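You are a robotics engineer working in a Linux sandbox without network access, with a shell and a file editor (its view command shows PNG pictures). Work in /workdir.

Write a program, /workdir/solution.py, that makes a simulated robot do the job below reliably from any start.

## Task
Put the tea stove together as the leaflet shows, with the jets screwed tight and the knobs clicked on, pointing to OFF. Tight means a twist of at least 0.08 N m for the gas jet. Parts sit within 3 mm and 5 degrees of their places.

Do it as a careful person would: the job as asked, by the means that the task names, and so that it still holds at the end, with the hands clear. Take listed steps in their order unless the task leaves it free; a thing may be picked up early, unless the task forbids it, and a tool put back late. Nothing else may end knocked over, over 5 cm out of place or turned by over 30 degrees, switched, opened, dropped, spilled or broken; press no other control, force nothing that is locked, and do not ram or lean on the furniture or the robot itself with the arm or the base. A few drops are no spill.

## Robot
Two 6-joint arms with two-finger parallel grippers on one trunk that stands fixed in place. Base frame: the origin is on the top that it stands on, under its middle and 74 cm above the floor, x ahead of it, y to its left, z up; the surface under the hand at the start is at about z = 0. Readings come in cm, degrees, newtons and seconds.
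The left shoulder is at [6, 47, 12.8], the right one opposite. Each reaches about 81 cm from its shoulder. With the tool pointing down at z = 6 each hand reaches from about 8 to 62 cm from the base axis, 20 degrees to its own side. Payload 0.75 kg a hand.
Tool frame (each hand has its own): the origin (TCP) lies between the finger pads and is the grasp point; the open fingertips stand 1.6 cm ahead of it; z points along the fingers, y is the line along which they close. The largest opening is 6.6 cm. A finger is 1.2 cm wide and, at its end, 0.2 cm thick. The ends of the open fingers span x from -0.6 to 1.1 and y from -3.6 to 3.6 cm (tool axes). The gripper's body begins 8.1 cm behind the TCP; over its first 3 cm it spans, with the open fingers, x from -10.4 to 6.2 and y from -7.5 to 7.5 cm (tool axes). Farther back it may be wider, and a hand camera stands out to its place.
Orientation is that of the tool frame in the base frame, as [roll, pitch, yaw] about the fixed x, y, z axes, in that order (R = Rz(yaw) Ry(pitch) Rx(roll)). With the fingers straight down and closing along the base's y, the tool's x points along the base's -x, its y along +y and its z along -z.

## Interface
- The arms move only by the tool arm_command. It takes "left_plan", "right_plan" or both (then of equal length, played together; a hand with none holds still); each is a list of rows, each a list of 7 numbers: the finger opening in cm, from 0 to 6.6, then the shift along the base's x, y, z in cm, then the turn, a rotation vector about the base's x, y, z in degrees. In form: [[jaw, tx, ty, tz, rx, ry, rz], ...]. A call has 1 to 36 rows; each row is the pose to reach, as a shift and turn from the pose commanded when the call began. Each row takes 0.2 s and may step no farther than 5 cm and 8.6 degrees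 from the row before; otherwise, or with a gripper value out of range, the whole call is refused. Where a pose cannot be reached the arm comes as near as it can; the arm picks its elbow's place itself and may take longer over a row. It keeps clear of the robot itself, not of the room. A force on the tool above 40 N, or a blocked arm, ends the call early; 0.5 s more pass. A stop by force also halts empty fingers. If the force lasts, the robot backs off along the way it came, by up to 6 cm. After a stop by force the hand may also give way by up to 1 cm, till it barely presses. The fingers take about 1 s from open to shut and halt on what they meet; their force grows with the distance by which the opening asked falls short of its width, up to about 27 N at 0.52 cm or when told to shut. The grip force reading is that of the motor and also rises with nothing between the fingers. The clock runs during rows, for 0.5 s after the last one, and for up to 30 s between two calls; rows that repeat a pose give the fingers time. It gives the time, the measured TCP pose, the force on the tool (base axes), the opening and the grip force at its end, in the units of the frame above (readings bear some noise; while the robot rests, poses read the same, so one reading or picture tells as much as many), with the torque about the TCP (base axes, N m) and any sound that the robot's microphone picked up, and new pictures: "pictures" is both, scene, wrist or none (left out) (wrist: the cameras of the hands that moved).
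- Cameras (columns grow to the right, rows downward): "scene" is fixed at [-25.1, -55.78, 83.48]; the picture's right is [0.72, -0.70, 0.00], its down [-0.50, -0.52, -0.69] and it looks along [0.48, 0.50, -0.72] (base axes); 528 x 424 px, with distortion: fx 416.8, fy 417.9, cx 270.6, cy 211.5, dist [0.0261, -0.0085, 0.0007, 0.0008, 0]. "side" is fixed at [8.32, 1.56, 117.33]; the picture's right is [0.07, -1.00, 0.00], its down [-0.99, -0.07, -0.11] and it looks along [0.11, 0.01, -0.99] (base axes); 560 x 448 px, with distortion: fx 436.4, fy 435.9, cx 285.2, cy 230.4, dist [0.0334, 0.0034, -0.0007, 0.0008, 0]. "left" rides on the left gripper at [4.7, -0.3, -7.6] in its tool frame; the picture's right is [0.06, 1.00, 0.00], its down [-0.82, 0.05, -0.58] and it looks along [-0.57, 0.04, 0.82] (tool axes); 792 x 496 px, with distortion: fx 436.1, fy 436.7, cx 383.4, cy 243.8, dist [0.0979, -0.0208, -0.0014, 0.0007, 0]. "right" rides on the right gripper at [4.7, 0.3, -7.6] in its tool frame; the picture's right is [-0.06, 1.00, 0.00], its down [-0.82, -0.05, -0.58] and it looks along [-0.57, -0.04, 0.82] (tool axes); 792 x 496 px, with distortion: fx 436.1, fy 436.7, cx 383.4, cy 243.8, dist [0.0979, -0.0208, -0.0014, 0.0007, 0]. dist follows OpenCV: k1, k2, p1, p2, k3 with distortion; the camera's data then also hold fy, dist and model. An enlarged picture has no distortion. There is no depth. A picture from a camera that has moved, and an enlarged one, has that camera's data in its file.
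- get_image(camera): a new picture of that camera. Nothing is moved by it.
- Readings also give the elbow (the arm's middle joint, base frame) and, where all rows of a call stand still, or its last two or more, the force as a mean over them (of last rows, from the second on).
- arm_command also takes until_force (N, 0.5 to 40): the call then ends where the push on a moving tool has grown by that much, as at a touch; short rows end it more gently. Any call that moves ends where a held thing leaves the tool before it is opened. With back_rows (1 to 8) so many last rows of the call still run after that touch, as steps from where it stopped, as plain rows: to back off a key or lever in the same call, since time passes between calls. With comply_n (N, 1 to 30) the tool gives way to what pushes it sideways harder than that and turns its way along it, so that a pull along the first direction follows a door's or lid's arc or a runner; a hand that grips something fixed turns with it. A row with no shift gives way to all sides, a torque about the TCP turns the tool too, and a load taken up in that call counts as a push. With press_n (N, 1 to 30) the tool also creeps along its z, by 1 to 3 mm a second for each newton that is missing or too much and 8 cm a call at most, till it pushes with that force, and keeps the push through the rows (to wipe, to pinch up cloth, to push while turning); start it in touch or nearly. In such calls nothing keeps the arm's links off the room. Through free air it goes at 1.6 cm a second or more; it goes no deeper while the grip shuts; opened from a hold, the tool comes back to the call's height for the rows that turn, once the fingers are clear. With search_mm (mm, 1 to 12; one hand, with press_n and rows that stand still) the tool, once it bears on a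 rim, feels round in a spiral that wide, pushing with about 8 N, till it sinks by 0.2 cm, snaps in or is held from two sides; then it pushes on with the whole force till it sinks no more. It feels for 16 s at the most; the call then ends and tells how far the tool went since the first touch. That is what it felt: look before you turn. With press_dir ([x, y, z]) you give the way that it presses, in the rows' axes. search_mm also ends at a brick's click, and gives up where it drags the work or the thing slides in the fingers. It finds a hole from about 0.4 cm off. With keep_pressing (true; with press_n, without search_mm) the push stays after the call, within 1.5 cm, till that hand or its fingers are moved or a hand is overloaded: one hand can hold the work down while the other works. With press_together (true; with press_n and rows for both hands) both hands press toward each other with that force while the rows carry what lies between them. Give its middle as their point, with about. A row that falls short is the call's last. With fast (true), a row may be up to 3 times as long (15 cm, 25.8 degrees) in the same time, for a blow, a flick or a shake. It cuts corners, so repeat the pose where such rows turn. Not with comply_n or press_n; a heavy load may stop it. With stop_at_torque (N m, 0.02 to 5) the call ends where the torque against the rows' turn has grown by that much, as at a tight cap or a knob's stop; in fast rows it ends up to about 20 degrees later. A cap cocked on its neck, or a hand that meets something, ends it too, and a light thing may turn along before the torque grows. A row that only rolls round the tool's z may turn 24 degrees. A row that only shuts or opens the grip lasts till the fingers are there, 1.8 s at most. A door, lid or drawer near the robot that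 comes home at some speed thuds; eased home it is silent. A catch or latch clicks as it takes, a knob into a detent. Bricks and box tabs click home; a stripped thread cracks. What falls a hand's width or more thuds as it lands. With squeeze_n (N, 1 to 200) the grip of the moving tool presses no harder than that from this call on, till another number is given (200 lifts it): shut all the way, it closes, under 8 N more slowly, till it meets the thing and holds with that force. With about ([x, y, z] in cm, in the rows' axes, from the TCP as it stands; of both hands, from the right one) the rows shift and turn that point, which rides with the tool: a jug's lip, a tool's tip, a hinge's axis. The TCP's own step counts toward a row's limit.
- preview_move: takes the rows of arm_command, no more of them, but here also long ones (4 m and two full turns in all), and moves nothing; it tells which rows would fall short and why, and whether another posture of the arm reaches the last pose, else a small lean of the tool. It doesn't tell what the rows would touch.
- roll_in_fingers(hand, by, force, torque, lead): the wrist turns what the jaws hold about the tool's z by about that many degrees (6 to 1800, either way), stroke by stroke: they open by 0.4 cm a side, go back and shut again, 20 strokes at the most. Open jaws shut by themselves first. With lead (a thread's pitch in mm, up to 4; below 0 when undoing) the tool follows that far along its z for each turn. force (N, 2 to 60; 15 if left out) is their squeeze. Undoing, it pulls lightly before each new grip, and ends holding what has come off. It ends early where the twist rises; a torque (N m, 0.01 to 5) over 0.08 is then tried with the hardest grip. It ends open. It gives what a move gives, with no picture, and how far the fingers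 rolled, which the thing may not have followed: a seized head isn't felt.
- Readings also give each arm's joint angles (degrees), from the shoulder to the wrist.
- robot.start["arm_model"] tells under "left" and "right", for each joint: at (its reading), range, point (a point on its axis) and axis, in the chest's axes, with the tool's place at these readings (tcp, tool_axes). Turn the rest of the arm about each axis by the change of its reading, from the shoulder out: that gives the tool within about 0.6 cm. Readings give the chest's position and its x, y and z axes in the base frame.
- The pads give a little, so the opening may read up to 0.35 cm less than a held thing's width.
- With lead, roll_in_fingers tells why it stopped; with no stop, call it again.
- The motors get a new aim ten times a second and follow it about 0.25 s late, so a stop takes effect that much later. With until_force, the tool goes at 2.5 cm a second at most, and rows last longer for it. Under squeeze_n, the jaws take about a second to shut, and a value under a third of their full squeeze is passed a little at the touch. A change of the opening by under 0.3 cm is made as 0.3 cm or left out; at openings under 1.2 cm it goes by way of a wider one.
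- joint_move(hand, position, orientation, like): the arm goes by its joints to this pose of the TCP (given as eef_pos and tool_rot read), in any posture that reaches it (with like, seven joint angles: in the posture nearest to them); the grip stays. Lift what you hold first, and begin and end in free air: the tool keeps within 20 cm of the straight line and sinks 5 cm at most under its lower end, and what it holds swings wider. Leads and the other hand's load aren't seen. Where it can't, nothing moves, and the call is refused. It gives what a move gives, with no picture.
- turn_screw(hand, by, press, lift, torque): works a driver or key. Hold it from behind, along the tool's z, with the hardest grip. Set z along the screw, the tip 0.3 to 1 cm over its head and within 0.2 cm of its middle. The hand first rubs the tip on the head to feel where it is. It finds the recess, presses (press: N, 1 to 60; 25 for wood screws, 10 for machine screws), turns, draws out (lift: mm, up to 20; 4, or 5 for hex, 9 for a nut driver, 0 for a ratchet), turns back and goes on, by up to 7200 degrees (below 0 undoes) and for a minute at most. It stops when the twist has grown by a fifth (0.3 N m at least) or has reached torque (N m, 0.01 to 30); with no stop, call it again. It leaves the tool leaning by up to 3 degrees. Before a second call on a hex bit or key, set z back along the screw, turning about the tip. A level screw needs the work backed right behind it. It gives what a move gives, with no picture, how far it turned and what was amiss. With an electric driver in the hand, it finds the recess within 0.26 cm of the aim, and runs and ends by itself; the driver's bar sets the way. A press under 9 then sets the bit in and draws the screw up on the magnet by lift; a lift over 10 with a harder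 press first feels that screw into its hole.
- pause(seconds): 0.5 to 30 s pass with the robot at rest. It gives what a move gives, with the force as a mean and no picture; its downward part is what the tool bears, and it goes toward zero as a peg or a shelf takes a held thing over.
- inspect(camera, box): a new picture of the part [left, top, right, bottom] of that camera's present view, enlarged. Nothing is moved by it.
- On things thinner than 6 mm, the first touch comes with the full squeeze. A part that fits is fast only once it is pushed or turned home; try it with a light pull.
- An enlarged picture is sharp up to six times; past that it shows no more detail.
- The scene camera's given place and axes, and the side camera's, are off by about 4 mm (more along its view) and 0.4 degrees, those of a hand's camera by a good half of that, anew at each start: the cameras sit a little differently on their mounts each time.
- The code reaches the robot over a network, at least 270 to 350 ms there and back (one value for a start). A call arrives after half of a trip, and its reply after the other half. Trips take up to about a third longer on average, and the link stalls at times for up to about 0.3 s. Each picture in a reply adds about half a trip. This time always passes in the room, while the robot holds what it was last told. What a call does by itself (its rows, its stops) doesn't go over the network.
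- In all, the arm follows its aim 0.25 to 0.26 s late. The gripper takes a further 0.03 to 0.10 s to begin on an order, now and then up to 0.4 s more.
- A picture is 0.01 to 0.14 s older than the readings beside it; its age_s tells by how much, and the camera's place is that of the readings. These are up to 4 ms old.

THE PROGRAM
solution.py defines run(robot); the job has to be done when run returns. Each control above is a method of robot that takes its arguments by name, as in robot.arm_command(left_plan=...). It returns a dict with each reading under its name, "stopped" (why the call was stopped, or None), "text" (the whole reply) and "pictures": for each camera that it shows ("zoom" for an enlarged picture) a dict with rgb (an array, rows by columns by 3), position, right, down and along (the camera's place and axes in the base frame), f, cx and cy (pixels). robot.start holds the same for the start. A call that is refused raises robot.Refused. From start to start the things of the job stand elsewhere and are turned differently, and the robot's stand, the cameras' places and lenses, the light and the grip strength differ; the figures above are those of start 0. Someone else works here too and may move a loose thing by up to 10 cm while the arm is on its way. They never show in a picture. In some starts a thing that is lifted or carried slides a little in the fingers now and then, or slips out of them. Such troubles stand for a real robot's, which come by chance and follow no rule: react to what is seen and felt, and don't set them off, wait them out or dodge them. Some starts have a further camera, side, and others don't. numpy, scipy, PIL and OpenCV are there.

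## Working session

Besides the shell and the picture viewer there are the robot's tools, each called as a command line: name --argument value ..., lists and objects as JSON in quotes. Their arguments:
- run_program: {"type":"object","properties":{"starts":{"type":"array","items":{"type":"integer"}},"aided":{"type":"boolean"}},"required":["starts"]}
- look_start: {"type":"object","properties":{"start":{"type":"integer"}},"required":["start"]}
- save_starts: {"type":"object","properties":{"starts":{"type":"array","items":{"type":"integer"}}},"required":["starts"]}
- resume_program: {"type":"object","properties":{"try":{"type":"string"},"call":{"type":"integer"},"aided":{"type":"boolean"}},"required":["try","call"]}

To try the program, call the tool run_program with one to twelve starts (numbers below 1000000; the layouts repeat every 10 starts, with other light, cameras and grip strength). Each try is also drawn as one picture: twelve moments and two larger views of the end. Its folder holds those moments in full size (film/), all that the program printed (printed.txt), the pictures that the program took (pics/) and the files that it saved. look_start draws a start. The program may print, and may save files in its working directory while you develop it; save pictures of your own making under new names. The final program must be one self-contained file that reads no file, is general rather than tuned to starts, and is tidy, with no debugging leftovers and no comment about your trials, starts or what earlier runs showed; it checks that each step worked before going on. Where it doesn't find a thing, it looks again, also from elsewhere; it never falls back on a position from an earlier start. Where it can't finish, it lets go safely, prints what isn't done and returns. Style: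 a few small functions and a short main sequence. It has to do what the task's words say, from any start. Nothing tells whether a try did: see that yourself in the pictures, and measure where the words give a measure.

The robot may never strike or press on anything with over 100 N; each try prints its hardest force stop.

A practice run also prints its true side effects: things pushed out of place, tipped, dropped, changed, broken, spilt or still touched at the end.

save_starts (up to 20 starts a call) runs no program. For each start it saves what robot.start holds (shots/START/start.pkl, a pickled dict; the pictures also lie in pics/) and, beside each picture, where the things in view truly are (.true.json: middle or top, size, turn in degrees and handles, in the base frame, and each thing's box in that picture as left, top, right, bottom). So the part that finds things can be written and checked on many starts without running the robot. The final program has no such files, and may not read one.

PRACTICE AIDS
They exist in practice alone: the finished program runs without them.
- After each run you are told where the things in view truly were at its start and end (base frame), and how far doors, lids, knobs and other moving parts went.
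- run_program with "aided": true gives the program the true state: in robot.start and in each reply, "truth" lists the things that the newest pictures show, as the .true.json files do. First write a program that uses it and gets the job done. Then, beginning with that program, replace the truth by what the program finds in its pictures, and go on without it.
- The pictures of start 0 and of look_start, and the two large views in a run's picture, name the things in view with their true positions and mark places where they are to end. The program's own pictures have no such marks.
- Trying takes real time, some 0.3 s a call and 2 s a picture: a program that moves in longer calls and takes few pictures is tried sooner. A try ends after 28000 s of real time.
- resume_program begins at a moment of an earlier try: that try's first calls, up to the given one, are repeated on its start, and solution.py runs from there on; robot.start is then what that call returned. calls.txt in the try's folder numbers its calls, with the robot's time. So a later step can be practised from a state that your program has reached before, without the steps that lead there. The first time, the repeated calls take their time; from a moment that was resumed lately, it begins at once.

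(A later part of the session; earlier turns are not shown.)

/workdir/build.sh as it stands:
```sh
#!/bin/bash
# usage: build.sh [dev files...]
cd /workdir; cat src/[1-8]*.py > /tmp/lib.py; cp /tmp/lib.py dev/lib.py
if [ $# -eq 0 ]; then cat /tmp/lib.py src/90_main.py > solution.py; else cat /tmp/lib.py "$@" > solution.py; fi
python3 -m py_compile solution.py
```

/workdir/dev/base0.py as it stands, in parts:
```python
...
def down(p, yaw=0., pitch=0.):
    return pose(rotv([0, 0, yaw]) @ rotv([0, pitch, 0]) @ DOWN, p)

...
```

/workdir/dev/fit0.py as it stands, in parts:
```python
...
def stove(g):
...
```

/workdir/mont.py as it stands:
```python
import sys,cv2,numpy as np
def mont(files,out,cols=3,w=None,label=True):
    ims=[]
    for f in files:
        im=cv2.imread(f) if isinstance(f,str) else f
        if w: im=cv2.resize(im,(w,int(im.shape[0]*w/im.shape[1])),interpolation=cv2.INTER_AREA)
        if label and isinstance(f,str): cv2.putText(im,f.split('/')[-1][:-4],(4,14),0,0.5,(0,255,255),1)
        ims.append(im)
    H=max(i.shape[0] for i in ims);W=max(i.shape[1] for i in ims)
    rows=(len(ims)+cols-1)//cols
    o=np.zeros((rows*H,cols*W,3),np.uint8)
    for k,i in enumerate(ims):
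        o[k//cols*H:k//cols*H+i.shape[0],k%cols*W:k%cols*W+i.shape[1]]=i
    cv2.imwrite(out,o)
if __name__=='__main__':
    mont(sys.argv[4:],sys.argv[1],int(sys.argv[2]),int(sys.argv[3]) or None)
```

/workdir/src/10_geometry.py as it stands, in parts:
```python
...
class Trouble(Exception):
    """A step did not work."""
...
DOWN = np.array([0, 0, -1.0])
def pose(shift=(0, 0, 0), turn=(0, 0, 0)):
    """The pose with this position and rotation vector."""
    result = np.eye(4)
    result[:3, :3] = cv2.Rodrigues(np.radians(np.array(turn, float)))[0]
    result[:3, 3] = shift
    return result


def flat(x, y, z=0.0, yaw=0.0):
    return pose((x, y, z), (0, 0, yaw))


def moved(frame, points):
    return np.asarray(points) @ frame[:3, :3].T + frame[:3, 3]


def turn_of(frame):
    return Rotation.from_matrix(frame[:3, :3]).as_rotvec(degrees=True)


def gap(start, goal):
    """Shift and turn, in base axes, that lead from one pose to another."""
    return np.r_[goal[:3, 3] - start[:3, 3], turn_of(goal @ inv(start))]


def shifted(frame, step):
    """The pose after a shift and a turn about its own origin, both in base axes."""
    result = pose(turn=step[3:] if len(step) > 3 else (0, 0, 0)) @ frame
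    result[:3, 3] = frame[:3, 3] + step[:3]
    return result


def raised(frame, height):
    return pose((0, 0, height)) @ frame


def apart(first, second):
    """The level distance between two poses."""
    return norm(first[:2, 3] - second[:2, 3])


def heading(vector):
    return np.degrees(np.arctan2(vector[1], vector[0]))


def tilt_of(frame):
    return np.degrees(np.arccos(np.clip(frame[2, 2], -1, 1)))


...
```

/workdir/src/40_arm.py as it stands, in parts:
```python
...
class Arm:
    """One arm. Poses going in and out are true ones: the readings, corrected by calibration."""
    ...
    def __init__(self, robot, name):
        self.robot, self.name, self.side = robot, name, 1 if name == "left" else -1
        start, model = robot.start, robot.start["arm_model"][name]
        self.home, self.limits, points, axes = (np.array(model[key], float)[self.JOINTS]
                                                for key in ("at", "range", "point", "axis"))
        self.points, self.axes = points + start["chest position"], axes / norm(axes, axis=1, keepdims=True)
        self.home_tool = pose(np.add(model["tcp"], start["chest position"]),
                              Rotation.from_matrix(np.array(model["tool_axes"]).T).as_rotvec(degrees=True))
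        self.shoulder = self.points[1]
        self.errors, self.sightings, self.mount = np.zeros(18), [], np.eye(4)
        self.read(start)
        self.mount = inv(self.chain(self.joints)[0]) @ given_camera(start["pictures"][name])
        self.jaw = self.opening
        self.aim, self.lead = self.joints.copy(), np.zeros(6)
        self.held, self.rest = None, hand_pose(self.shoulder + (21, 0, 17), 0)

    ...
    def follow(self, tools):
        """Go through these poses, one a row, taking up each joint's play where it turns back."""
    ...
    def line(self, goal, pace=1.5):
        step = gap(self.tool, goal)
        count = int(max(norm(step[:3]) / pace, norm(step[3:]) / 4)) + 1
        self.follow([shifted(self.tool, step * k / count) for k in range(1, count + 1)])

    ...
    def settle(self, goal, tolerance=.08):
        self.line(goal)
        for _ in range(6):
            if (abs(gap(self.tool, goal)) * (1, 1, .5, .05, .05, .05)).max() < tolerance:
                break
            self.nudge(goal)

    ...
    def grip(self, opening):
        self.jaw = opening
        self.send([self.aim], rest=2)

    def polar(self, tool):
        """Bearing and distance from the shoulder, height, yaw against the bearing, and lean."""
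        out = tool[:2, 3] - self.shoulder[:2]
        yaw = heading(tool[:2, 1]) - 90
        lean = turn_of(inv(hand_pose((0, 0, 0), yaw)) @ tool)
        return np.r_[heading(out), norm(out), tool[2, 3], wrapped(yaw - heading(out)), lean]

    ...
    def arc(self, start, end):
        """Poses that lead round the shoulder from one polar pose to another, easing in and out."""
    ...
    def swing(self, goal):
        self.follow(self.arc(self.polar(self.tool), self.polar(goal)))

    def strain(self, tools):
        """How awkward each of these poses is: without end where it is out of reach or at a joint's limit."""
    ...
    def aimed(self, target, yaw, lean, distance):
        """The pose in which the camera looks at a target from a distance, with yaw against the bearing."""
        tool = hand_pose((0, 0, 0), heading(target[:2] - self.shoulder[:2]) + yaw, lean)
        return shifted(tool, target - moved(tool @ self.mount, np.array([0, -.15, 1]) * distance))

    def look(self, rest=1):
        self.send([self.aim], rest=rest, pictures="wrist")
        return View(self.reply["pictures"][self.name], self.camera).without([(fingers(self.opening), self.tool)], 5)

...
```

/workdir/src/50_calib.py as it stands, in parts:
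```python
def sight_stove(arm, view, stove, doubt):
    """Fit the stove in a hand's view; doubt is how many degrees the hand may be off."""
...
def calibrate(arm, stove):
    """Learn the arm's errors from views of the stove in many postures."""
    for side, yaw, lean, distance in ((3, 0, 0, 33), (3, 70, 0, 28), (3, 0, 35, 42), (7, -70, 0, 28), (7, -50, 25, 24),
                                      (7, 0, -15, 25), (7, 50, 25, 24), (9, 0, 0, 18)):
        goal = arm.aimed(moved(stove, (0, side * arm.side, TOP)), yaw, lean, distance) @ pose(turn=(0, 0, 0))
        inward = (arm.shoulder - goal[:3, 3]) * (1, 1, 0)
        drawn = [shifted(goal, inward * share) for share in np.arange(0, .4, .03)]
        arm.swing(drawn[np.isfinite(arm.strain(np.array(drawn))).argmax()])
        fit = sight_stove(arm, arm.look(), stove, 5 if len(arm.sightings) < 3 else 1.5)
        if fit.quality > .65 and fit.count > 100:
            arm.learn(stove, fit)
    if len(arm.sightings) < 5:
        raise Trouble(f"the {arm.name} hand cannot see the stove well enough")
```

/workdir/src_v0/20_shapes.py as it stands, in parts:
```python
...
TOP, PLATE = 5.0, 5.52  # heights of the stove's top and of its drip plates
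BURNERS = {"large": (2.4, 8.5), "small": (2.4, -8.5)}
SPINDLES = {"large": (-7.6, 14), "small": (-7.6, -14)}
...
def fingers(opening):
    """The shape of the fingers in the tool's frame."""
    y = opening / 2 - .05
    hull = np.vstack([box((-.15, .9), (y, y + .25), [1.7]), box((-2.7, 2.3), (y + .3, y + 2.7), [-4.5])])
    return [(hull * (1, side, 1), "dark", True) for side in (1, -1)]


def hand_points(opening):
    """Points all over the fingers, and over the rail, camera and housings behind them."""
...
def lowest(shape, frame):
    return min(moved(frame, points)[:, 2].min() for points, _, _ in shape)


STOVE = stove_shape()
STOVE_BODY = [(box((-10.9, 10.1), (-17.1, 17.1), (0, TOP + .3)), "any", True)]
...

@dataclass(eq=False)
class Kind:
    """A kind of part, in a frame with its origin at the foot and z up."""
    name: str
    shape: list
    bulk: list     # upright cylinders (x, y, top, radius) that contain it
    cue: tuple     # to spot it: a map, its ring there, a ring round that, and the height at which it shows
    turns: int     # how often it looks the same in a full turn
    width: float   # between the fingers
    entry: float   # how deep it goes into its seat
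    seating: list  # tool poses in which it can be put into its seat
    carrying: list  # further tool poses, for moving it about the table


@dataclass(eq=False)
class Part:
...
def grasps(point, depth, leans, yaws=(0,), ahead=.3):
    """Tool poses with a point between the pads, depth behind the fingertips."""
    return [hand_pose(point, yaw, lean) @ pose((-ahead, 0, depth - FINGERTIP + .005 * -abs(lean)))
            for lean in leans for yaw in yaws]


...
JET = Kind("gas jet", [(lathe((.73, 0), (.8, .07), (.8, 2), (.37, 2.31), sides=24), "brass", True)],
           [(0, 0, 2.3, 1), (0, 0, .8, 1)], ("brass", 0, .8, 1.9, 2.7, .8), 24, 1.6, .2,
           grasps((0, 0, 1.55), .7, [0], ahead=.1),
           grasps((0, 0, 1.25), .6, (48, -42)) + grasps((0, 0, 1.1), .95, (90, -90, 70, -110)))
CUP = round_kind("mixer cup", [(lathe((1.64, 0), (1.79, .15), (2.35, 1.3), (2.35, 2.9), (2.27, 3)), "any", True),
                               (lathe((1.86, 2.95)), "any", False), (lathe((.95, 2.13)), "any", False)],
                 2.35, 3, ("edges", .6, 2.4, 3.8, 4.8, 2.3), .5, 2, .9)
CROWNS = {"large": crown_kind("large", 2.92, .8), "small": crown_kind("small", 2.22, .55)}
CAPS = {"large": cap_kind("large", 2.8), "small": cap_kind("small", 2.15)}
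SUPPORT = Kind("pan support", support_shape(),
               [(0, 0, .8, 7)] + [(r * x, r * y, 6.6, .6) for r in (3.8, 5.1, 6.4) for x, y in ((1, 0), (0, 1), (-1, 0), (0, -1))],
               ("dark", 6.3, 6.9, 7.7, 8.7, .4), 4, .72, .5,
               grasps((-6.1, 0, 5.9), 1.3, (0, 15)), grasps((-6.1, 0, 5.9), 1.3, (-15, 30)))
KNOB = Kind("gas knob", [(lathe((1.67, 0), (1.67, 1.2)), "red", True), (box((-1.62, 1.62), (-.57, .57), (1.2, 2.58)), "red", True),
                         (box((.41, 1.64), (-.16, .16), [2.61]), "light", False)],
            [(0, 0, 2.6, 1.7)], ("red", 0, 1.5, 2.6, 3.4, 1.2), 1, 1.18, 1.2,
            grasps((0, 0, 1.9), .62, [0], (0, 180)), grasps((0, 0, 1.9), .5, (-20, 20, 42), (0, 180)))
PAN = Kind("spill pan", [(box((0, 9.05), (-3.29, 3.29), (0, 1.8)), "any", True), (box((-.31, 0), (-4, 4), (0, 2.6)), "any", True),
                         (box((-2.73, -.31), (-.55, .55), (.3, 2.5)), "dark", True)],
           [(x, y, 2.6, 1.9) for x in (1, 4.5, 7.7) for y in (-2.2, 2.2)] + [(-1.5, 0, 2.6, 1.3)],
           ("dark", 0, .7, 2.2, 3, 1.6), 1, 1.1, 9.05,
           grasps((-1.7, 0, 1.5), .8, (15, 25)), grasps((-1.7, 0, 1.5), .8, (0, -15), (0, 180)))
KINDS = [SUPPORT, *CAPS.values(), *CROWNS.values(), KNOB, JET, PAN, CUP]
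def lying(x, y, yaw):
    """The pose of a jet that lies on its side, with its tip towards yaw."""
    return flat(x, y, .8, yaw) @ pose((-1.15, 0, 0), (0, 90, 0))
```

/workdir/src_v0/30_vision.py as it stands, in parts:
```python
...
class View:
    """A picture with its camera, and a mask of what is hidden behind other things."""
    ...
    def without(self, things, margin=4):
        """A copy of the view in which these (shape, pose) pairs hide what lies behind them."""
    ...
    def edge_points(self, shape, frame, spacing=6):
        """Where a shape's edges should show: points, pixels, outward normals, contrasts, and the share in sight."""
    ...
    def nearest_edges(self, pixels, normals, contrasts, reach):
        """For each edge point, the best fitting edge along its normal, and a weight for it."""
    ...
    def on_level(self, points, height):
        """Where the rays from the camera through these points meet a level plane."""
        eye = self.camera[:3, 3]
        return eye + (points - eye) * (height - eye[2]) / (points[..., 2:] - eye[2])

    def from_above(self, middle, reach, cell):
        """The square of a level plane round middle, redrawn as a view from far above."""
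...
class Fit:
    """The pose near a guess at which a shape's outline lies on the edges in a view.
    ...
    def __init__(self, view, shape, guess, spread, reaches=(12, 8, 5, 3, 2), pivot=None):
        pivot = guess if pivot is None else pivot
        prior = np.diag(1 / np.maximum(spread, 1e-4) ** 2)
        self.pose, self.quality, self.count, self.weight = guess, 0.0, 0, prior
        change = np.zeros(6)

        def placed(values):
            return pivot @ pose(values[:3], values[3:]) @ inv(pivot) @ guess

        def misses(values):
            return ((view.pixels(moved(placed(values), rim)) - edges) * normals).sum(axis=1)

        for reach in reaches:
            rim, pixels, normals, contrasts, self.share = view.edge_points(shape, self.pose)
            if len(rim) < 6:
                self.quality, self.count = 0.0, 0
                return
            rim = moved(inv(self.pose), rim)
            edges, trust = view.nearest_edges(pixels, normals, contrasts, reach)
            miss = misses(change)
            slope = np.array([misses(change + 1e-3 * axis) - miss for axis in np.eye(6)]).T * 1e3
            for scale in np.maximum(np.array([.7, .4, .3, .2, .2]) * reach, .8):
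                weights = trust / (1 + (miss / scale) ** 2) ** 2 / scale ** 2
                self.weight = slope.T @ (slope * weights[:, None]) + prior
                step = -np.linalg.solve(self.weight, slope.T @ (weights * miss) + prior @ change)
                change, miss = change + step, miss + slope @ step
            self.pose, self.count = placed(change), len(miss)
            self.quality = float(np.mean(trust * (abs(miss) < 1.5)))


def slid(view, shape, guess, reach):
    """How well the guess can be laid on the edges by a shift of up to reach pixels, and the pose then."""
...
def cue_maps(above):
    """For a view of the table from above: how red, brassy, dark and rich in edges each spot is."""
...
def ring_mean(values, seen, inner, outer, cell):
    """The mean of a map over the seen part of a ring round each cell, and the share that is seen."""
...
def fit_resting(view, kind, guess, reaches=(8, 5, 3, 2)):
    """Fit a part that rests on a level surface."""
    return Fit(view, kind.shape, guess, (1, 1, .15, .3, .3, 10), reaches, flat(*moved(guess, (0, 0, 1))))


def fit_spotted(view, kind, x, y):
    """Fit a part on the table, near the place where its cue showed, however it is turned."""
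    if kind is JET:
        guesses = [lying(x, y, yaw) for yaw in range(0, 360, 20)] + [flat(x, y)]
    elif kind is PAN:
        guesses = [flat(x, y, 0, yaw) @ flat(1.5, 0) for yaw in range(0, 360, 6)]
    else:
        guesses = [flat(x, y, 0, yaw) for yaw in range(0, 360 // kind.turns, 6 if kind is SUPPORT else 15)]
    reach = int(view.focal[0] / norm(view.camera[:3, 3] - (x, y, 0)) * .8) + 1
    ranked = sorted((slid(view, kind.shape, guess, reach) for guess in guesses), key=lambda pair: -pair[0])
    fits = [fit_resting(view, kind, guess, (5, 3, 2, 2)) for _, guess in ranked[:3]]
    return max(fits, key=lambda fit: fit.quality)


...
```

```bash
cd /workdir; sed -i 's/np.array(\[0, -.15, 1\]) \* distance/np.array([0, -.22, 1]) * distance/' src/40_arm.py; sed -i 's/ @ pose(turn=(0, 0, 0))$//' src/50_calib.py
python3 - <<'E'
p='src/20_shapes.py'; s=open(p).read()
s=s.replace('''@dataclass(eq=False)
class Part:
    kind: Kind
    pose: np.ndarray
    quality: float = 1.0
''','''    @property
    def points(self):
        return np.vstack([points for points, _, solid in self.shape if solid])

    @property
    def opening(self):
        return min(self.width + 1.9, 6.6)

    @property
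    def spins(self):
        return np.array([flat(0, 0, 0, 360 * k / self.turns) for k in range(self.turns)])


@dataclass(eq=False)
class Part:
    kind: Kind
    pose: np.ndarray
    quality: float = 1.0

    @property
    def middle(self):
        points = self.kind.points
        return moved(self.pose, (points.min(axis=0) + points.max(axis=0)) / 2)
''').replace('''    carrying: list  # further tool poses, for moving it about the table


    @property''','''    carrying: list  # further tool poses, for moving it about the table

    @property''')
s=s.replace("grasps((-6.1, 0, 5.9), 1.3, (0, 15)), grasps((-6.1, 0, 5.9), 1.3, (-15, 30)))","grasps((-4.6, 0, 5.9), 1, (0, 15, 28)), grasps((-4.6, 0, 5.9), 1, [-15]))")
open(p,'w').write(s)
p='src/30_vision.py'; s=open(p).read()
a=s.index('def fit_spotted')
s=s[:a]+'''def reversed_jet(frame):
    return frame @ pose((0, 0, 2.3), (180, 0, 0))


def fit_spotted(view, kind, x, y):
    """Fit a part on the table, near the place where its cue showed, however it is turned."""
    if kind is JET:
        guesses = [lying(x, y, yaw) for yaw in range(0, 180, 15)] + [flat(x, y)]
    elif kind is PAN:
        guesses = [flat(x, y, 0, yaw) @ flat(1.5, 0) for yaw in range(0, 360, 6)]
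    else:
        guesses = [flat(x, y, 0, yaw) for yaw in range(0, 360 // kind.turns, 6 if kind is SUPPORT else 15)]
    reach = int(view.focal[0] / norm(view.camera[:3, 3] - (x, y, 0)) * .8) + 1
    ranked = sorted((slid(view, kind.shape, guess, reach) for guess in guesses), key=lambda pair: -pair[0])
    guesses = [guess for _, guess in ranked[:3]]
    if kind is JET:
        guesses += [reversed_jet(guess) for guess in guesses]
    return max((fit_resting(view, kind, guess, (5, 3, 2, 2)) for guess in guesses), key=lambda fit: fit.closeness)


def spot_parts(view, kinds):
    """The parts that rest on the table in plain sight."""
    ahead = view.camera[:3, 3] + 20 * view.camera[:3, 2]
    above, grid = view.from_above((*ahead[:2], 1.2), 34, .2)
    if (above.hidden == 0).sum() < 500:
        return []
    maps, found = cue_maps(above), []
    for kind in kinds:
        name, *rings, height = kind.cue
        seen = above.without([(part.kind.shape, part.pose) for part in found if part.quality > .85]).hidden == 0
        inside, share = ring_mean(maps[name], seen, *rings[:2], .2)
        score = (inside - ring_mean(maps[name], seen, *rings[2:], .2)[0]) * (share > .55)
        for _ in range(4):
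            peak = np.unravel_index(score.argmax(), score.shape)
            if score[peak] < .25:
                break
            score[norm(grid - grid[peak], axis=2) < 2.2] = 0
            fit = fit_spotted(view, kind, *view.on_level(grid[peak], height)[:2])
            if fit.quality > .66 and fit.share > .6 and abs(lowest(kind.shape, fit.pose)) < .5:
                found.append(Part(kind, fit.pose, fit.quality * fit.share ** .5))
    return found
'''
s=s.replace('''        self.pose, self.quality, self.count, self.weight = guess, 0.0, 0, prior
''','''        self.pose, self.quality, self.closeness, self.count, self.weight = guess, 0.0, 0.0, 0, prior
''').replace("self.quality, self.count = 0.0, 0\n","self.quality, self.closeness, self.count = 0.0, 0.0, 0\n").replace('''            self.quality = float(np.mean(trust * (abs(miss) < 1.5)))
''','''            self.quality = float(np.mean(trust * (abs(miss) < 1.5)))
            self.closeness = float(np.mean(trust / (1 + miss ** 2)))
''')
open(p,'w').write(s)
E
cat > src/60_bench.py <<'E'


# ---------------------------------------------------------------- the bench

class Bench:
    """The arms, and what is known of the table: the stove, the loose parts and the seated ones."""

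    def __init__(self, arms, stove):
        self.arms, self.stove, self.loose, self.seated = arms, stove, [], []

    def note(self, view):
        """Take in the loose parts that a view shows. Of two in one place, the better seen one stays."""
        view = view.without([(STOVE_BODY, self.stove)] + [(part.kind.shape, part.pose) for part in self.seated])
        for new in spot_parts(view, KINDS):
            rivals = [old for old in self.loose if norm(old.middle - new.middle) < 2.2]
            if new.middle[0] < self.stove[0, 3] + 27 and all(new.quality > old.quality for old in rivals):
                self.loose = [old for old in self.loose if old not in rivals] + [new]

    def shapes(self, but=None):
        return [(part.kind.shape, part.pose) for part in self.loose + self.seated if part is not but]


class Room:
    """Tells how far points are from the things on the table, each taken as a set of upright columns."""

    CELL, CORNER = .3, np.array([-20, -80])

    def __init__(self, bench, but=None):
        x, y = np.float32(np.mgrid[:360, :534] * self.CELL + self.CORNER[:, None, None])
        columns = [(0, 0, 6, 5.3), (-1, 0, 99, 3.4)]
        for arm in bench.arms:
            columns += [(*arm.shoulder[:2], 3, 11.5), (*arm.shoulder[:2], 17, 7)]
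        for part in bench.loose + bench.seated:
            if part is not but:
                columns += [(*moved(part.pose, (u, v, top))[:2], moved(part.pose, (u, v, top))[2] + radius * np.sin(np.radians(tilt_of(part.pose))), radius)
                            for u, v, top, radius in part.kind.bulk]
        local = abs(moved(inv(bench.stove), np.dstack([x, y, 0 * x])))
        self.levels = {TOP + .1: np.float32(np.maximum(local[..., 0] - 10.2, local[..., 1] - 17.1))}
        for u, v, top, radius in columns:
            level = np.ceil(top * 2 - .3) / 2
            self.levels[level] = np.minimum(self.levels.get(level, 99), np.hypot(x - float(u), y - float(v)) - radius)
        self.middle = bench.stove[1, 3]
        self.leaflet = max([bench.stove[0, 3] + 19] + [part.middle[0] + 2.5 for part in bench.loose
                                                       if abs(part.middle[1] - self.middle) < 20])

    def clearance(self, frames, points):
        """The least distance to anything, for each pose of a set of points."""
        x, y, z = np.float32(np.moveaxis(frames[:, :3, :3] @ points.T + frames[:, :3, 3:], 1, 0))
        cells = tuple(np.clip((values - start) / self.CELL + .5, 0, last).astype(int)
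                      for values, start, last in zip((x, y), self.CORNER, (359, 533)))
        least = np.minimum(70 - abs(y), np.maximum(self.leaflet + .3 * z - x, abs(y - self.middle) - 36))
        for top, distances in self.levels.items():
            least = np.minimum(least, np.maximum(distances[cells], z - top))
        return least.min(axis=1)


def effort(arm, room, tools, opening, lift=10):
    """How awkward it is for an arm to come down to each of these poses."""
    cost = np.maximum(arm.strain(tools), arm.strain(raised(tools, lift)))
    cost[(abs(tools[..., 2, 1]) > .12) | (tools[..., 2, 2] > -.62)] = np.inf
    able = np.isfinite(cost)
    fingertips, body = (room.clearance(tools[able], points) for points in hand_points(opening))
    cost[able] += (1 - tools[able][:, 2, 2] ** 2) * 4 + 12 * np.exp(-3 * fingertips) + 60 * np.exp(-1.6 * body)
    return cost


def free_places(bench, room, kind):
    """Poses on the table in which a part could be set down for a new grip."""
    spots = np.array([flat(x, y) for x in range(12, 56, 3) for y in range(-42, 43, 3)])
    spots = spots[room.clearance(spots, np.zeros((1, 3))) > norm(kind.points[:, :2], axis=1).max() + 1.5]
    rests = [flat(0, 0, 0, yaw) for yaw in range(0, 360 // kind.turns, 30)]
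    places = (spots[:, None] @ rests).reshape(-1, 4, 4)
    return places[room.clearance(places, kind.points[::9] * (1, 1, 0)) > 1.5]


def plan(bench, part, seat):
    """The first move on the easiest way of a part to its seat: the arm, its grasp, and where the part goes."""
    kind, room = part.kind, Room(bench, part)
    places = np.array([part.pose, seat, *free_places(bench, room, kind)])
    holds = kind.spins @ np.array(kind.seating + kind.carrying)[:, None]
    costs = np.array([effort(arm, room, places[:, None, None] @ holds, kind.opening) for arm in bench.arms])
    costs[:, 1] = [seat_effort(arm, room, kind, seat, holds) for arm in bench.arms]
    costs[:, 1, len(kind.seating):] = np.inf
    best = costs.min(axis=3)
    to_go = np.where(np.arange(len(places)) == 1, 0, np.inf)
    for _ in range(3):
        onward = (best + to_go[:, None]).min(axis=1)
        to_go[2:] = np.minimum(to_go, (best + onward[:, None]).min(axis=(0, 2)) + 5)[2:]
    total = best[:, :1] + best + to_go[:, None] + .01 * norm(places[:, :3, 3] - part.middle, axis=1)[:, None]
    arm, place, grasp = np.unravel_index(total.argmin(), total.shape)
    if not np.isfinite(total.min()):
        raise Trouble(f"the {kind.name} is out of reach")
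    return bench.arms[arm], holds[grasp, costs[arm, 0, grasp].argmin()], seat if place == 1 else places[place]


def seat_effort(arm, room, kind, seat, holds):
    """The effort of each hold for putting a part into its seat, where only the fingers come close to things."""
    if kind is PAN:
        return np.maximum(*(effort(arm, room, seat @ flat(-back, 0) @ holds, kind.opening) for back in (1, kind.entry + 1)))
    return effort(arm, room, raised(seat @ holds, 1.5), kind.opening, 8)


def travel(bench, arm, goal, but=None):
    """Rise as far as needed, go across, if need be by way of the middle of the arm's range, and come down."""
    for other in bench.arms:
        if other is not arm and apart(other.tool, other.rest) > 5 and goal is not arm.rest:
            travel(bench, other, other.rest)
    room, points = Room(bench, but), np.vstack(hand_points(max(arm.jaw, arm.opening)))
    if arm.held:
        points = np.vstack([points, moved(arm.held.pose, arm.held.kind.points[::5])])
    start, end = arm.polar(arm.tool), arm.polar(goal)
    inward = [np.r_[np.clip(values[0] * -arm.side, -10, 60) * -arm.side, np.clip(values[1], 30, 42), values[2:]]
              for values in (start, end)]
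    options = []
    for stops in ([start, end], [start, *inward, end]):
        for height in np.arange(min(start[2], end[2]), 36, 1.5):
            lifted = [np.r_[stop[:2], max(stop[2], height), stop[3:]] for stop in stops]
            options.append((height + 3 * len(stops), lifted))
    best, path = np.inf, None
    for cost, stops in sorted(options, key=lambda option: option[0]):
        if cost < best:
            tools = np.array([tool for a, b in zip(stops, stops[1:]) for tool in arm.arc(a, b)])
            cost += 25 * max(0, 2.2 - room.clearance(tools, points).min()) + 40 * np.isinf(arm.strain(tools)).mean() ** .3
            if cost < best:
                best, path = cost, tools
    if path[0, 2, 3] > arm.tool[2, 3] + 1:
        arm.line(raised(arm.tool, path[0, 2, 3] - arm.tool[2, 3]))
    arm.follow(path)
    arm.line(goal)


def look_at(bench, target, distance, arm=None):
    """Look at a point from the easiest place at that distance, and note the parts in sight."""
    arm = arm or min(bench.arms, key=lambda arm: norm(arm.shoulder - target))
    room = Room(bench)
    tools = np.array([arm.aimed(target, yaw, lean, distance) for yaw in range(-120, 121, 20) for lean in range(-45, 31, 15)])
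    sight = moved(arm.mount, np.linspace((0, 0, 0), np.array([0, -.22, 1]) * (distance - 3.5), 20))
    cost = (effort(arm, room, tools, 6.6, 0) + 6 * np.exp(-room.clearance(tools, sight))
            + 6 * (1 + (tools @ arm.mount)[:, 2, 2]) + 9 * np.exp(-room.clearance(tools, hand_points(6.6)[0]) / 2))
    arm.jaw = 6.6
    travel(bench, arm, tools[cost.argmin()])
    view = arm.look()
    bench.note(view)
    return view


def survey(bench):
    """Look all over the table."""
    for arm in bench.arms:
        for x, y in ((24, 52), (42, 52), (52, 32), (52, 10), (34, 30), (15, 27), (17, 5)):
            look_at(bench, np.array([x, y * arm.side, 0.]), 34, arm)
E
cat > src/70_skills.py <<'E'


# ---------------------------------------------------------------- handling parts

def locate(bench, kind, seat):
    """The loose part of a kind that is nearest to a seat, as seen just now."""
    for attempt in range(5):
        known = [part for part in bench.loose if part.kind is kind]
        if not known:
            survey(bench)
            continue
        old = min(known, key=lambda part: abs(part.middle[1] - 3 * seat[1, 3] + 2 * bench.stove[1, 3]) - 60 * part.quality)
        old.quality = 0
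        for distance in (20 + 1.5 * kind.bulk[0][3], 36):
            look_at(bench, old.middle, distance)
            fresh = [part for part in bench.loose if part.kind is kind and part not in known]
            if fresh:
                break
        bench.loose = [part for part in bench.loose if part is not old]
        if fresh and distance < 36:
            return min(fresh, key=lambda part: norm(part.middle - old.middle))
    raise Trouble(f"no {kind.name} was found")


def pick(bench, arm, part, grasp):
    """Take a part from where it rests."""
    kind = part.kind
    arm.jaw = kind.opening
    travel(bench, arm, raised(part.pose @ grasp, 3.2))
    view = arm.look()
    guess = slid(view, kind.shape, part.pose, 45)[1]
    fit = fit_resting(view, kind, guess, (14, 9, 5, 3, 2))
    NOTE("pick", view, [(kind.shape, fit.pose)], fit, gap(part.pose, fit.pose))
    if fit.quality < .55:
        raise Trouble(f"the {kind.name} is not where it was")
    part.pose = fit.pose
    goal = part.pose @ grasp
    arm.settle(raised(goal, 2.2))
    if arm.advance(goal) > .4:
        raise Trouble(f"the fingers met something on the way to the {kind.name}")
    arm.grip(0)
    NOTE("gripped", arm.opening, gap(arm.tool, goal))
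    if not -.5 < arm.opening - kind.width < .25:
        raise Trouble(f"the fingers missed the {kind.name}")
    bench.loose.remove(part)
    arm.held = Part(kind, inv(arm.tool) @ part.pose)
    arm.line(raised(arm.tool, 2), .5)


def measure_held(arm, view):
    """Find how the held part sits in the fingers."""
    shape, pads = arm.held.kind.shape, arm.tool @ pose((.3, 0, 1))
    guess = arm.tool @ arm.held.pose
    fit = Fit(view, shape, guess, (.4, .2, .4, 2, 5, 4), (14, 9, 5, 3, 2), pads)
    if fit.quality < .7:
        guesses = [slid(view, shape, pads @ pose(turn=(0, turn, 0)) @ inv(pads) @ guess, 60)[1] for turn in range(-24, 25, 8)]
        fit = max([fit] + [Fit(view, shape, guess, (.6, .2, .6, 2, 8, 5), (20, 14, 9, 5, 3, 2), pads) for guess in guesses],
                  key=lambda fit: fit.quality)
    NOTE("held", view, [(shape, fit.pose)], fit, gap(arm.held.pose, inv(arm.tool) @ fit.pose))
    if fit.quality > .45:
        arm.held.pose = inv(arm.tool) @ fit.pose


def seat_in_view(bench, arm, view, seat, hiding):
    """Where a seat lies, as the stove shows in this view."""
    view = view.without(hiding + [(part.kind.shape, part.pose) for part in bench.seated], 6)
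    fit = sight_stove(arm, view, bench.stove, .8)
    NOTE("stove", view, [(STOVE, fit.pose)], fit, gap(seat, fit.pose @ inv(bench.stove) @ seat))
    return fit.pose @ inv(bench.stove) @ seat if fit.quality > .5 else seat


def release(arm, way=DOWN):
    arm.grip(min(arm.opening + 1.6, 6.6))
    arm.held = None
    arm.line(shifted(arm.tool, -3.5 * way), .6)


def set_down(bench, arm, place):
    """Put the held part on the table."""
    kind = arm.held.kind
    tools = place @ kind.spins @ inv(arm.held.pose)
    place = place @ kind.spins[effort(arm, Room(bench), tools, kind.opening).argmin()]
    travel(bench, arm, raised(place @ inv(arm.held.pose), 3))
    measure_held(arm, arm.look())
    goal = place @ inv(arm.held.pose)
    arm.settle(raised(goal, 1.5))
    left = arm.advance(goal, force=4, engaged=.3, beyond=.5)
    NOTE("set down", left)
    bench.loose.append(Part(kind, arm.tool @ arm.held.pose))
    release(arm)


def insert(bench, arm, seat):
    """Steer the held part into its seat and let go of it there."""
    kind = arm.held.kind
    way = seat[:3, 0] if kind is PAN else DOWN
    seat = seat @ kind.spins[seat_effort(arm, Room(bench), kind, seat, kind.spins @ inv(arm.held.pose)).argmin()]
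    start = kind.entry + .9
    travel(bench, arm, raised(shifted(seat, -way * start), 3) @ inv(arm.held.pose))
    for above in (1.2, 0):
        view = arm.look()
        measure_held(arm, view)
        goal = seat_in_view(bench, arm, view, seat, [(kind.shape, arm.tool @ arm.held.pose)]) @ inv(arm.held.pose)
        arm.settle(raised(shifted(goal, -way * start), above))
    left = arm.advance(goal, way, kind.push, kind.entry - .15, 1)
    NOTE("inserted", left, gap(arm.tool, goal))
    part = Part(kind, arm.tool @ arm.held.pose)
    if kind is JET:
        screw_in(arm)
    release(arm)
    return part


def screw_in(arm):
    for _ in range(4):
        arm.read(arm.robot.roll_in_fingers(hand=arm.name, by=1800, force=15, torque=.15, lead=1))
        NOTE("roll", arm.reply["text"], arm.tool[:3, 3])
        if "twist" in arm.reply["text"]:
            break
    arm.aim, arm.lead = arm.joints.copy(), np.zeros(6)


def is_seated(bench, arm, part, seat):
    """Look whether a part that was just let go sits in its seat."""
    kind = part.kind
    arm.jaw = 6.6
    arm.line(raised(arm.tool, 2))
    view = arm.look()
    fit = Fit(view, kind.shape, part.pose, (.4, .4, .4, 4, 4, 6), (14, 9, 5, 3, 2))
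    off = inv(seat_in_view(bench, arm, view, seat, [(kind.shape, fit.pose)])) @ fit.pose
    NOTE("check", view, [(kind.shape, fit.pose)], fit, np.r_[off[:3, 3], turn_of(off)])
    return True


def install(bench, kind, seat):
    """Bring a part of a kind into its seat."""
    for _ in range(6):
        part = locate(bench, kind, seat)
        arm, grasp, place = plan(bench, part, seat)
        NOTE("plan", kind.name, arm.name, part.middle, arm.polar(part.pose @ grasp), "seat" if place is seat else place[:3, 3])
        pick(bench, arm, part, grasp)
        if place is not seat:
            set_down(bench, arm, place)
        elif is_seated(bench, arm, insert(bench, arm, seat), seat):
            bench.seated.append(Part(kind, seat))
            return
    raise Trouble(f"the {kind.name} did not go into its seat")


def steps(stove):
    """The leaflet's steps, as kinds of part and their seats."""
    for kinds, spots, height, yaw in ((JET, BURNERS, PLATE, 0), (CUP, BURNERS, PLATE, 0), (CROWNS, BURNERS, 7.72, 0),
                                      (CAPS, BURNERS, 9.12, 0), (SUPPORT, BURNERS, TOP, 45), (KNOB, SPINDLES, TOP, 0)):
        for size, spot in spots.items():
            yield kinds[size] if isinstance(kinds, dict) else kinds, stove @ flat(*spot, height, yaw)
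    yield PAN, stove @ flat(-10, 0, .3)


def get_ready(robot):
    """Find the stove, calibrate both arms on it, and find the parts."""
    arms = [Arm(robot, name) for name in ("left", "right")]
    for arm in arms:
        arm.swing(raised(arm.tool, max(0, 24 - arm.tool[2, 3])))
        arm.swing(arm.rest)
    views = [View(robot.get_image(camera=name)["pictures"][name]) for name in ("side", "scene") if name in robot.start["pictures"]]
    fit = max(map(find_stove, views), key=lambda fit: fit.quality)
    bench = Bench(arms, flat(*fit.pose[:2, 3], 0, heading(fit.pose[:, 0])))
    for arm in arms:
        calibrate(arm, bench.stove)
        travel(bench, arm, arm.rest)
    survey(bench)
    return bench
E
python3 - <<'E'
p='/workdir/src/20_shapes.py'; s=open(p).read()
s=s.replace('''    carrying: list  # further tool poses, for moving it about the table
''','''    carrying: list  # further tool poses, for moving it about the table
    push: float = 7  # the force with which it is pushed home
''')
s=s.replace("grasps((0, 0, 1.9), .5, (-20, 20, 42), (0, 180)))","grasps((0, 0, 1.9), .5, (-20, 20, 42), (0, 180)), 28)")
s=s.replace("24, 1.6, .2,","24, 1.6, .8,").replace("(90, -90, 70, -110)))","(90, -90, 70, -110)), 4)")
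open(p,'w').write(s)
E
cat > dev/hooks1.py <<'E'


import pickle, glob, os, time
np.set_printoptions(precision=2, suppress=True, linewidth=220)
NOTES = [0]; STEPLOG = []; NOW = [0]
def draw(view, items):
    im = np.clip(view.rgb[:, :, ::-1], 0, 255).astype(np.uint8).copy()
    for c in cv2.findContours(view.hidden, cv2.RETR_LIST, cv2.CHAIN_APPROX_SIMPLE)[0]:
        cv2.polylines(im, [c], True, (255, 200, 0), 1)
    for shape, frame in items:
        rim, px, n, con, _ = view.edge_points(shape, frame)
        if not len(rim): continue
        e, w = view.nearest_edges(px, n, con, 2)
        for p, ee, ww in zip(px, e, w):
            cv2.circle(im, (int(p[0] * 16), int(p[1] * 16)), 20, (0, 255, 0) if ww > .4 and norm(ee - p) < 1.5 else (255, 0, 255), -1, cv2.LINE_AA, 4)
    return im
def NOTE(tag, *args):
    out = []
    if args and isinstance(args[0], View):
        NOTES[0] += 1
        cv2.imwrite('n%03d_%s.jpg' % (NOTES[0], tag.replace(' ', '_')), draw(args[0], args[1])); out.append('#%d' % NOTES[0]); args = args[2:]
    for a in args:
        out.append('q%.2f n%d s%.2f' % (a.quality, a.count, getattr(a, 'share', 0)) if isinstance(a, Fit) else '%.2f' % a if isinstance(a, float) else str(a))
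    print('%6.1f' % NOW[0], tag, *out, file=LOGFILE, flush=True)
LOGFILE = open('notes.txt', 'w')
_read = Arm.read
def read(self, reply):
    _read(self, reply); NOW[0] = reply['time_s']
    extra = {k: v for k, v in reply.items() if k not in ('text', 'pictures', 'truth', 'arm_model') and not k.startswith(('left', 'right', 'chest', 'time')) and v is not None}
    if extra: NOTE('reply', extra)
    STEPLOG.append(dict(t=reply['time_s'], arm=self.name, tool=self.tool, force=self.force, opening=self.opening, joints=self.joints, aim=getattr(self, 'aim', None), camera=self.camera, errors=self.errors,
                        pics={k: {q: v for q, v in p.items() if q != 'rgb'} for k, p in reply['pictures'].items()}, truth=reply.get('truth') if reply['pictures'] else None, text=reply['text']))
Arm.read = read
_advance = Arm.advance
def advance(self, goal, *a, **k):
    n = len(STEPLOG); left = _advance(self, goal, *a, **k)
    way = a[0] if a else DOWN
    NOTE('  adv', ' '.join('%.2f:%.0f' % (gap(s['tool'], goal)[:3] @ way, -s['force'] @ way) for s in STEPLOG[n:]))
    return left
Arm.advance = advance
_note = Bench.note
def note(self, view):
    before = list(self.loose); t = time.process_time(); _note(self, view)
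    new = [p for p in self.loose if p not in before]
    NOTE('seen', view, [(p.kind.shape, p.pose) for p in new], '%.1fs' % (time.process_time() - t), '; '.join('%s %.1f,%.1f,%.1f q%.2f' % (p.kind.name, *p.middle, p.quality) for p in new))
Bench.note = note
def save_state(bench, k):
    arms = [{a: v for a, v in arm.__dict__.items() if a not in ('robot', 'reply', 'held')} for arm in bench.arms]
    parts = lambda ps: [(p.kind.name, p.pose, p.quality) for p in ps]
    pickle.dump(dict(arms=arms, stove=bench.stove, loose=parts(bench.loose), seated=parts(bench.seated), k=k, t=NOW[0]), open('state_%.1f.pkl' % NOW[0], 'wb'))
    NOTE('STATE', k)
def load_state(robot, path):
    D = pickle.load(open(path, 'rb')); arms = []
    for d in D['arms']:
        arm = Arm.__new__(Arm); arm.__dict__.update(d); arm.robot = robot; arm.held = None
        if robot is not None: arm.read(robot.start)
        arms.append(arm)
    bench = Bench(arms, D['stove']); kinds = {k.name: k for k in KINDS}
    bench.loose, bench.seated = ([Part(kinds[n], p, q) for n, p, q in D[w]] for w in ('loose', 'seated'))
    return bench, D['k']
def run(robot):
    t0 = time.time()
    try:
        if robot.start['time_s'] > 1:
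            bench, first = load_state(robot, max(glob.glob('/workdir/runs/*/state_%.1f.pkl' % robot.start['time_s']), key=os.path.getmtime))
        else:
            bench, first = get_ready(robot), 0
        for k, (kind, seat) in list(enumerate(steps(bench.stove)))[first:LAST]:
            save_state(bench, k)
            install(bench, kind, seat)
        save_state(bench, LAST)
        for arm in bench.arms: travel(bench, arm, arm.rest)
    except Trouble as e:
        print('TROUBLE', e); NOTE('TROUBLE', e)
    finally:
        print('real %.0fs, cpu %.0fs, sim %.0fs, calls %d' % (time.time() - t0, time.process_time(), NOW[0], len(STEPLOG)))
        pickle.dump(STEPLOG, open('steps.pkl', 'wb'))
E
echo "LAST = 0" > dev/last.py; ./build.sh dev/hooks1.py dev/last.py && echo ok
```

```text
ok
```

```bash
cd /workdir; wc -l src/*.py solution.py; cat dev/last.py; tail -5 solution.py
```

```text
    96 src/10_geometry.py
   152 src/20_shapes.py
   279 src/30_vision.py
   203 src/40_arm.py
    29 src/50_calib.py
   151 src/60_bench.py
   172 src/70_skills.py
  1160 solution.py
  2242 total
LAST = 0
        print('TROUBLE', e); NOTE('TROUBLE', e)
    finally:
        print('real %.0fs, cpu %.0fs, sim %.0fs, calls %d' % (time.time() - t0, time.process_time(), NOW[0], len(STEPLOG)))
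        pickle.dump(STEPLOG, open('steps.pkl', 'wb'))
LAST = 0
```

run_program --starts '[1]'

```text
start 1: the program ran to its end; ended at 271 s after 101 calls; force stops 0; side effects: none; picture: runs/014_start1/film.png
truly, at the start (base frame, cm): pan support middle [49.2, 31.7, 3.3], turned 128.0 degrees; mixer cup middle [20.2, 30.1, 1.5], turned 53.0 degrees; large flame crown middle [16.6, -31.2, 1.0], turned 156.0 degrees; large burner cap middle [53.6, 46.7, 0.9], turned -110.0 degrees; pan support middle [36.7, -29.4, 3.3], turned 100.0 degrees; mixer cup middle [34.6, -46.8, 1.5], turned -84.0 degrees; small flame crown middle [42.9, 52.3, 1.0], turned 62.0 degrees; small burner cap middle [20.3, -44.0, 0.9], turned 3.0 degrees; spill pan middle [19.0, -0.4, 1.3], turned -79.0 degrees; gas jet middle [23.7, 13.5, 0.8], turned -168.0 degrees; gas knob middle [33.2, 30.1, 1.3], turned -54.0 degrees; gas jet middle [54.4, -15.6, 0.8], turned -73.0 degrees; gas knob middle [19.7, -14.6, 1.3], turned -42.0 degrees
truly, at the end (base frame, cm): pan support middle [49.2, 31.7, 3.3], turned 128.0 degrees; mixer cup middle [20.2, 30.1, 1.5], turned 53.0 degrees; large flame crown middle [16.6, -31.2, 1.0], turned 156.0 degrees; large burner cap middle [53.6, 46.7, 0.9], turned -110.0 degrees; pan support middle [36.7, -29.4, 3.3], turned 100.0 degrees; mixer cup middle [34.6, -46.8, 1.5], turned -84.0 degrees; small flame crown middle [42.9, 52.3, 1.0], turned 62.0 degrees; small burner cap middle [20.3, -44.0, 0.9], turned 3.0 degrees; spill pan middle [19.0, -0.4, 1.3], turned -79.0 degrees; gas jet middle [23.7, 13.5, 0.8], turned -168.0 degrees; gas knob middle [33.2, 30.1, 1.3], turned -54.0 degrees; gas jet middle [54.4, -15.6,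 0.8], turned -73.0 degrees; gas knob middle [19.7, -14.6, 1.3], turned -42.0 degrees
real 210s, cpu 30s, sim 270s, calls 117
```

```bash
cd /workdir/runs/014_start1; cat notes.txt; tail -3 calls.txt; python3 ../../mont.py ../../v/m.png 4 480 n*.jpg
```

```text
 137.0 seen #1 1.4s large burner cap 53.6,46.5,0.9 q0.97; small flame crown 42.9,52.1,0.9 q0.93
 143.4 seen #2 1.0s large burner cap 53.6,46.6,0.8 q1.00; small flame crown 42.9,52.2,1.1 q1.00
 149.6 seen #3 1.9s pan support 49.2,31.6,3.3 q0.86; spill pan 66.0,13.8,1.7 q0.59
 164.2 seen #4 1.3s 
 177.7 seen #5 2.1s gas knob 33.3,29.9,1.3 q0.95; gas jet 23.7,13.2,0.7 q1.00
 185.3 seen #6 1.8s mixer cup 20.3,29.9,1.6 q0.86
 192.0 seen #7 1.9s pan support 36.9,-29.5,3.5 q0.91; gas knob 19.9,-15.0,1.4 q0.94; spill pan 19.2,-0.7,1.2 q0.86
 205.1 seen #8 1.2s small burner cap 20.4,-44.0,0.9 q1.00; mixer cup 34.7,-46.8,1.6 q0.84
 211.4 seen #9 1.0s 
 217.7 seen #10 1.0s 
 231.4 seen #11 1.2s gas jet 54.6,-15.7,0.8 q1.00
 245.0 seen #12 1.7s pan support 36.8,-29.6,3.3 q0.95
 252.2 seen #13 2.0s large flame crown 16.9,-31.2,0.8 q0.95; gas knob 19.8,-14.7,1.3 q0.94
 259.9 seen #14 1.8s spill pan 19.2,-0.8,1.7 q0.94
 259.9 STATE 0
99 264.2 s arm_command
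100 269.5 s arm_command
101 270.5 s arm_command
```

View /workdir/v/m.png

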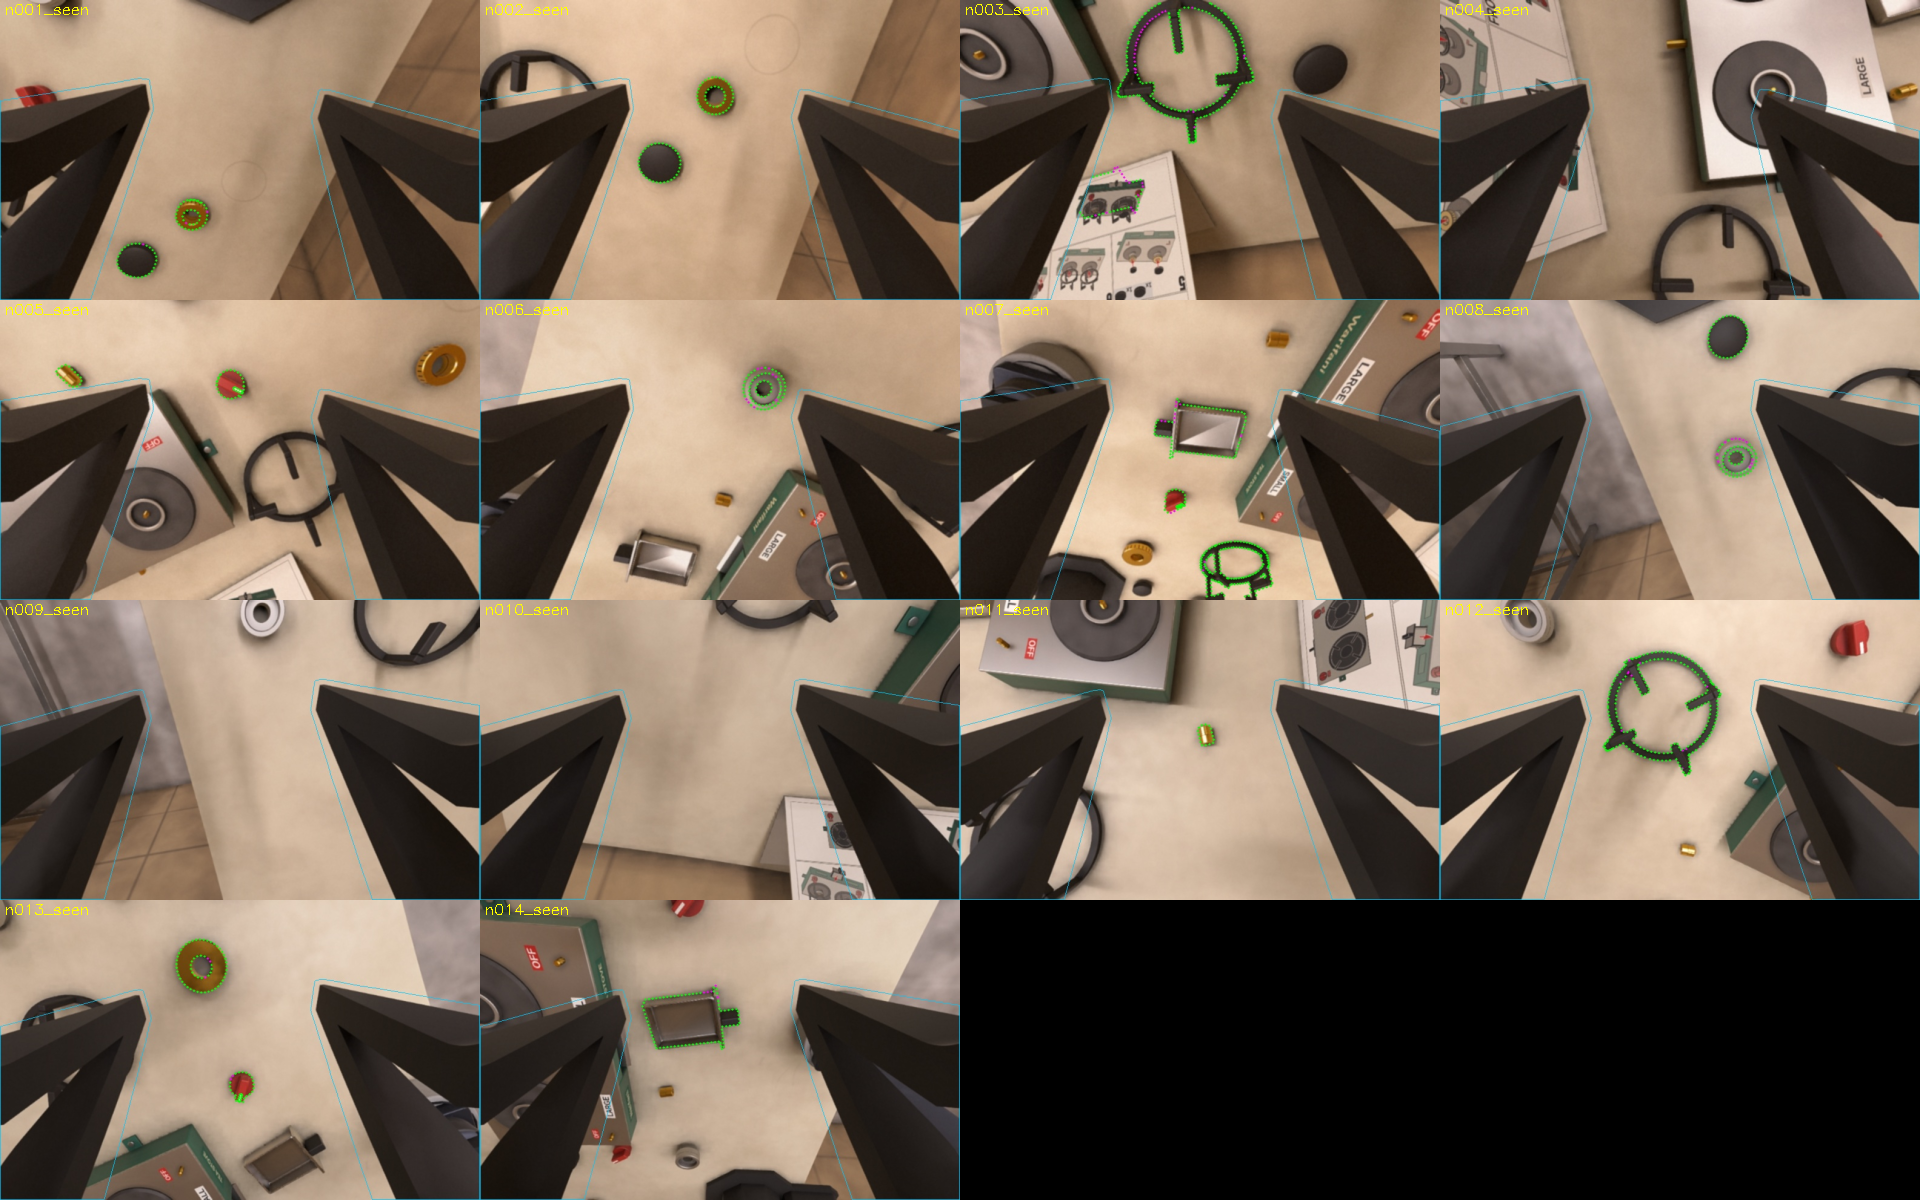

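```bash
cd /workdir; python3 - <<'E'
p='src/60_bench.py'; s=open(p).read()
s=s.replace('''            if new.middle[0] < self.stove[0, 3] + 27 and all(new.quality > old.quality for old in rivals):
''','''            least = .8 if new.middle[0] > self.stove[0, 3] + 19 else .6  # the leaflet shows pictures of parts
            if new.quality > max([least] + [old.quality for old in rivals]) and new.middle[0] < self.stove[0, 3] + 27:
''')
open(p,'w').write(s)
p='dev/hooks1.py'; s=open(p).read()
s=s.replace("    return bench, D['k']","    bench.loose = [p for p in bench.loose if p.quality > .6]\n    return bench, D['k']")
open(p,'w').write(s)
E
cat > states.sh <<'E'
#!/bin/bash
# list the checkpoints of a run with their call numbers
grep STATE runs/$1*/notes.txt | while read t s k; do echo "state $k t=$t call $(grep " $t s" runs/$1*/calls.txt | tail -1 | cut -d' ' -f1)"; done
E
chmod +x states.sh; ./states.sh 014; echo "LAST = 1" > dev/last.py; ./build.sh dev/hooks1.py dev/last.py
```

```text
state 0 t=259.9 call 97
```

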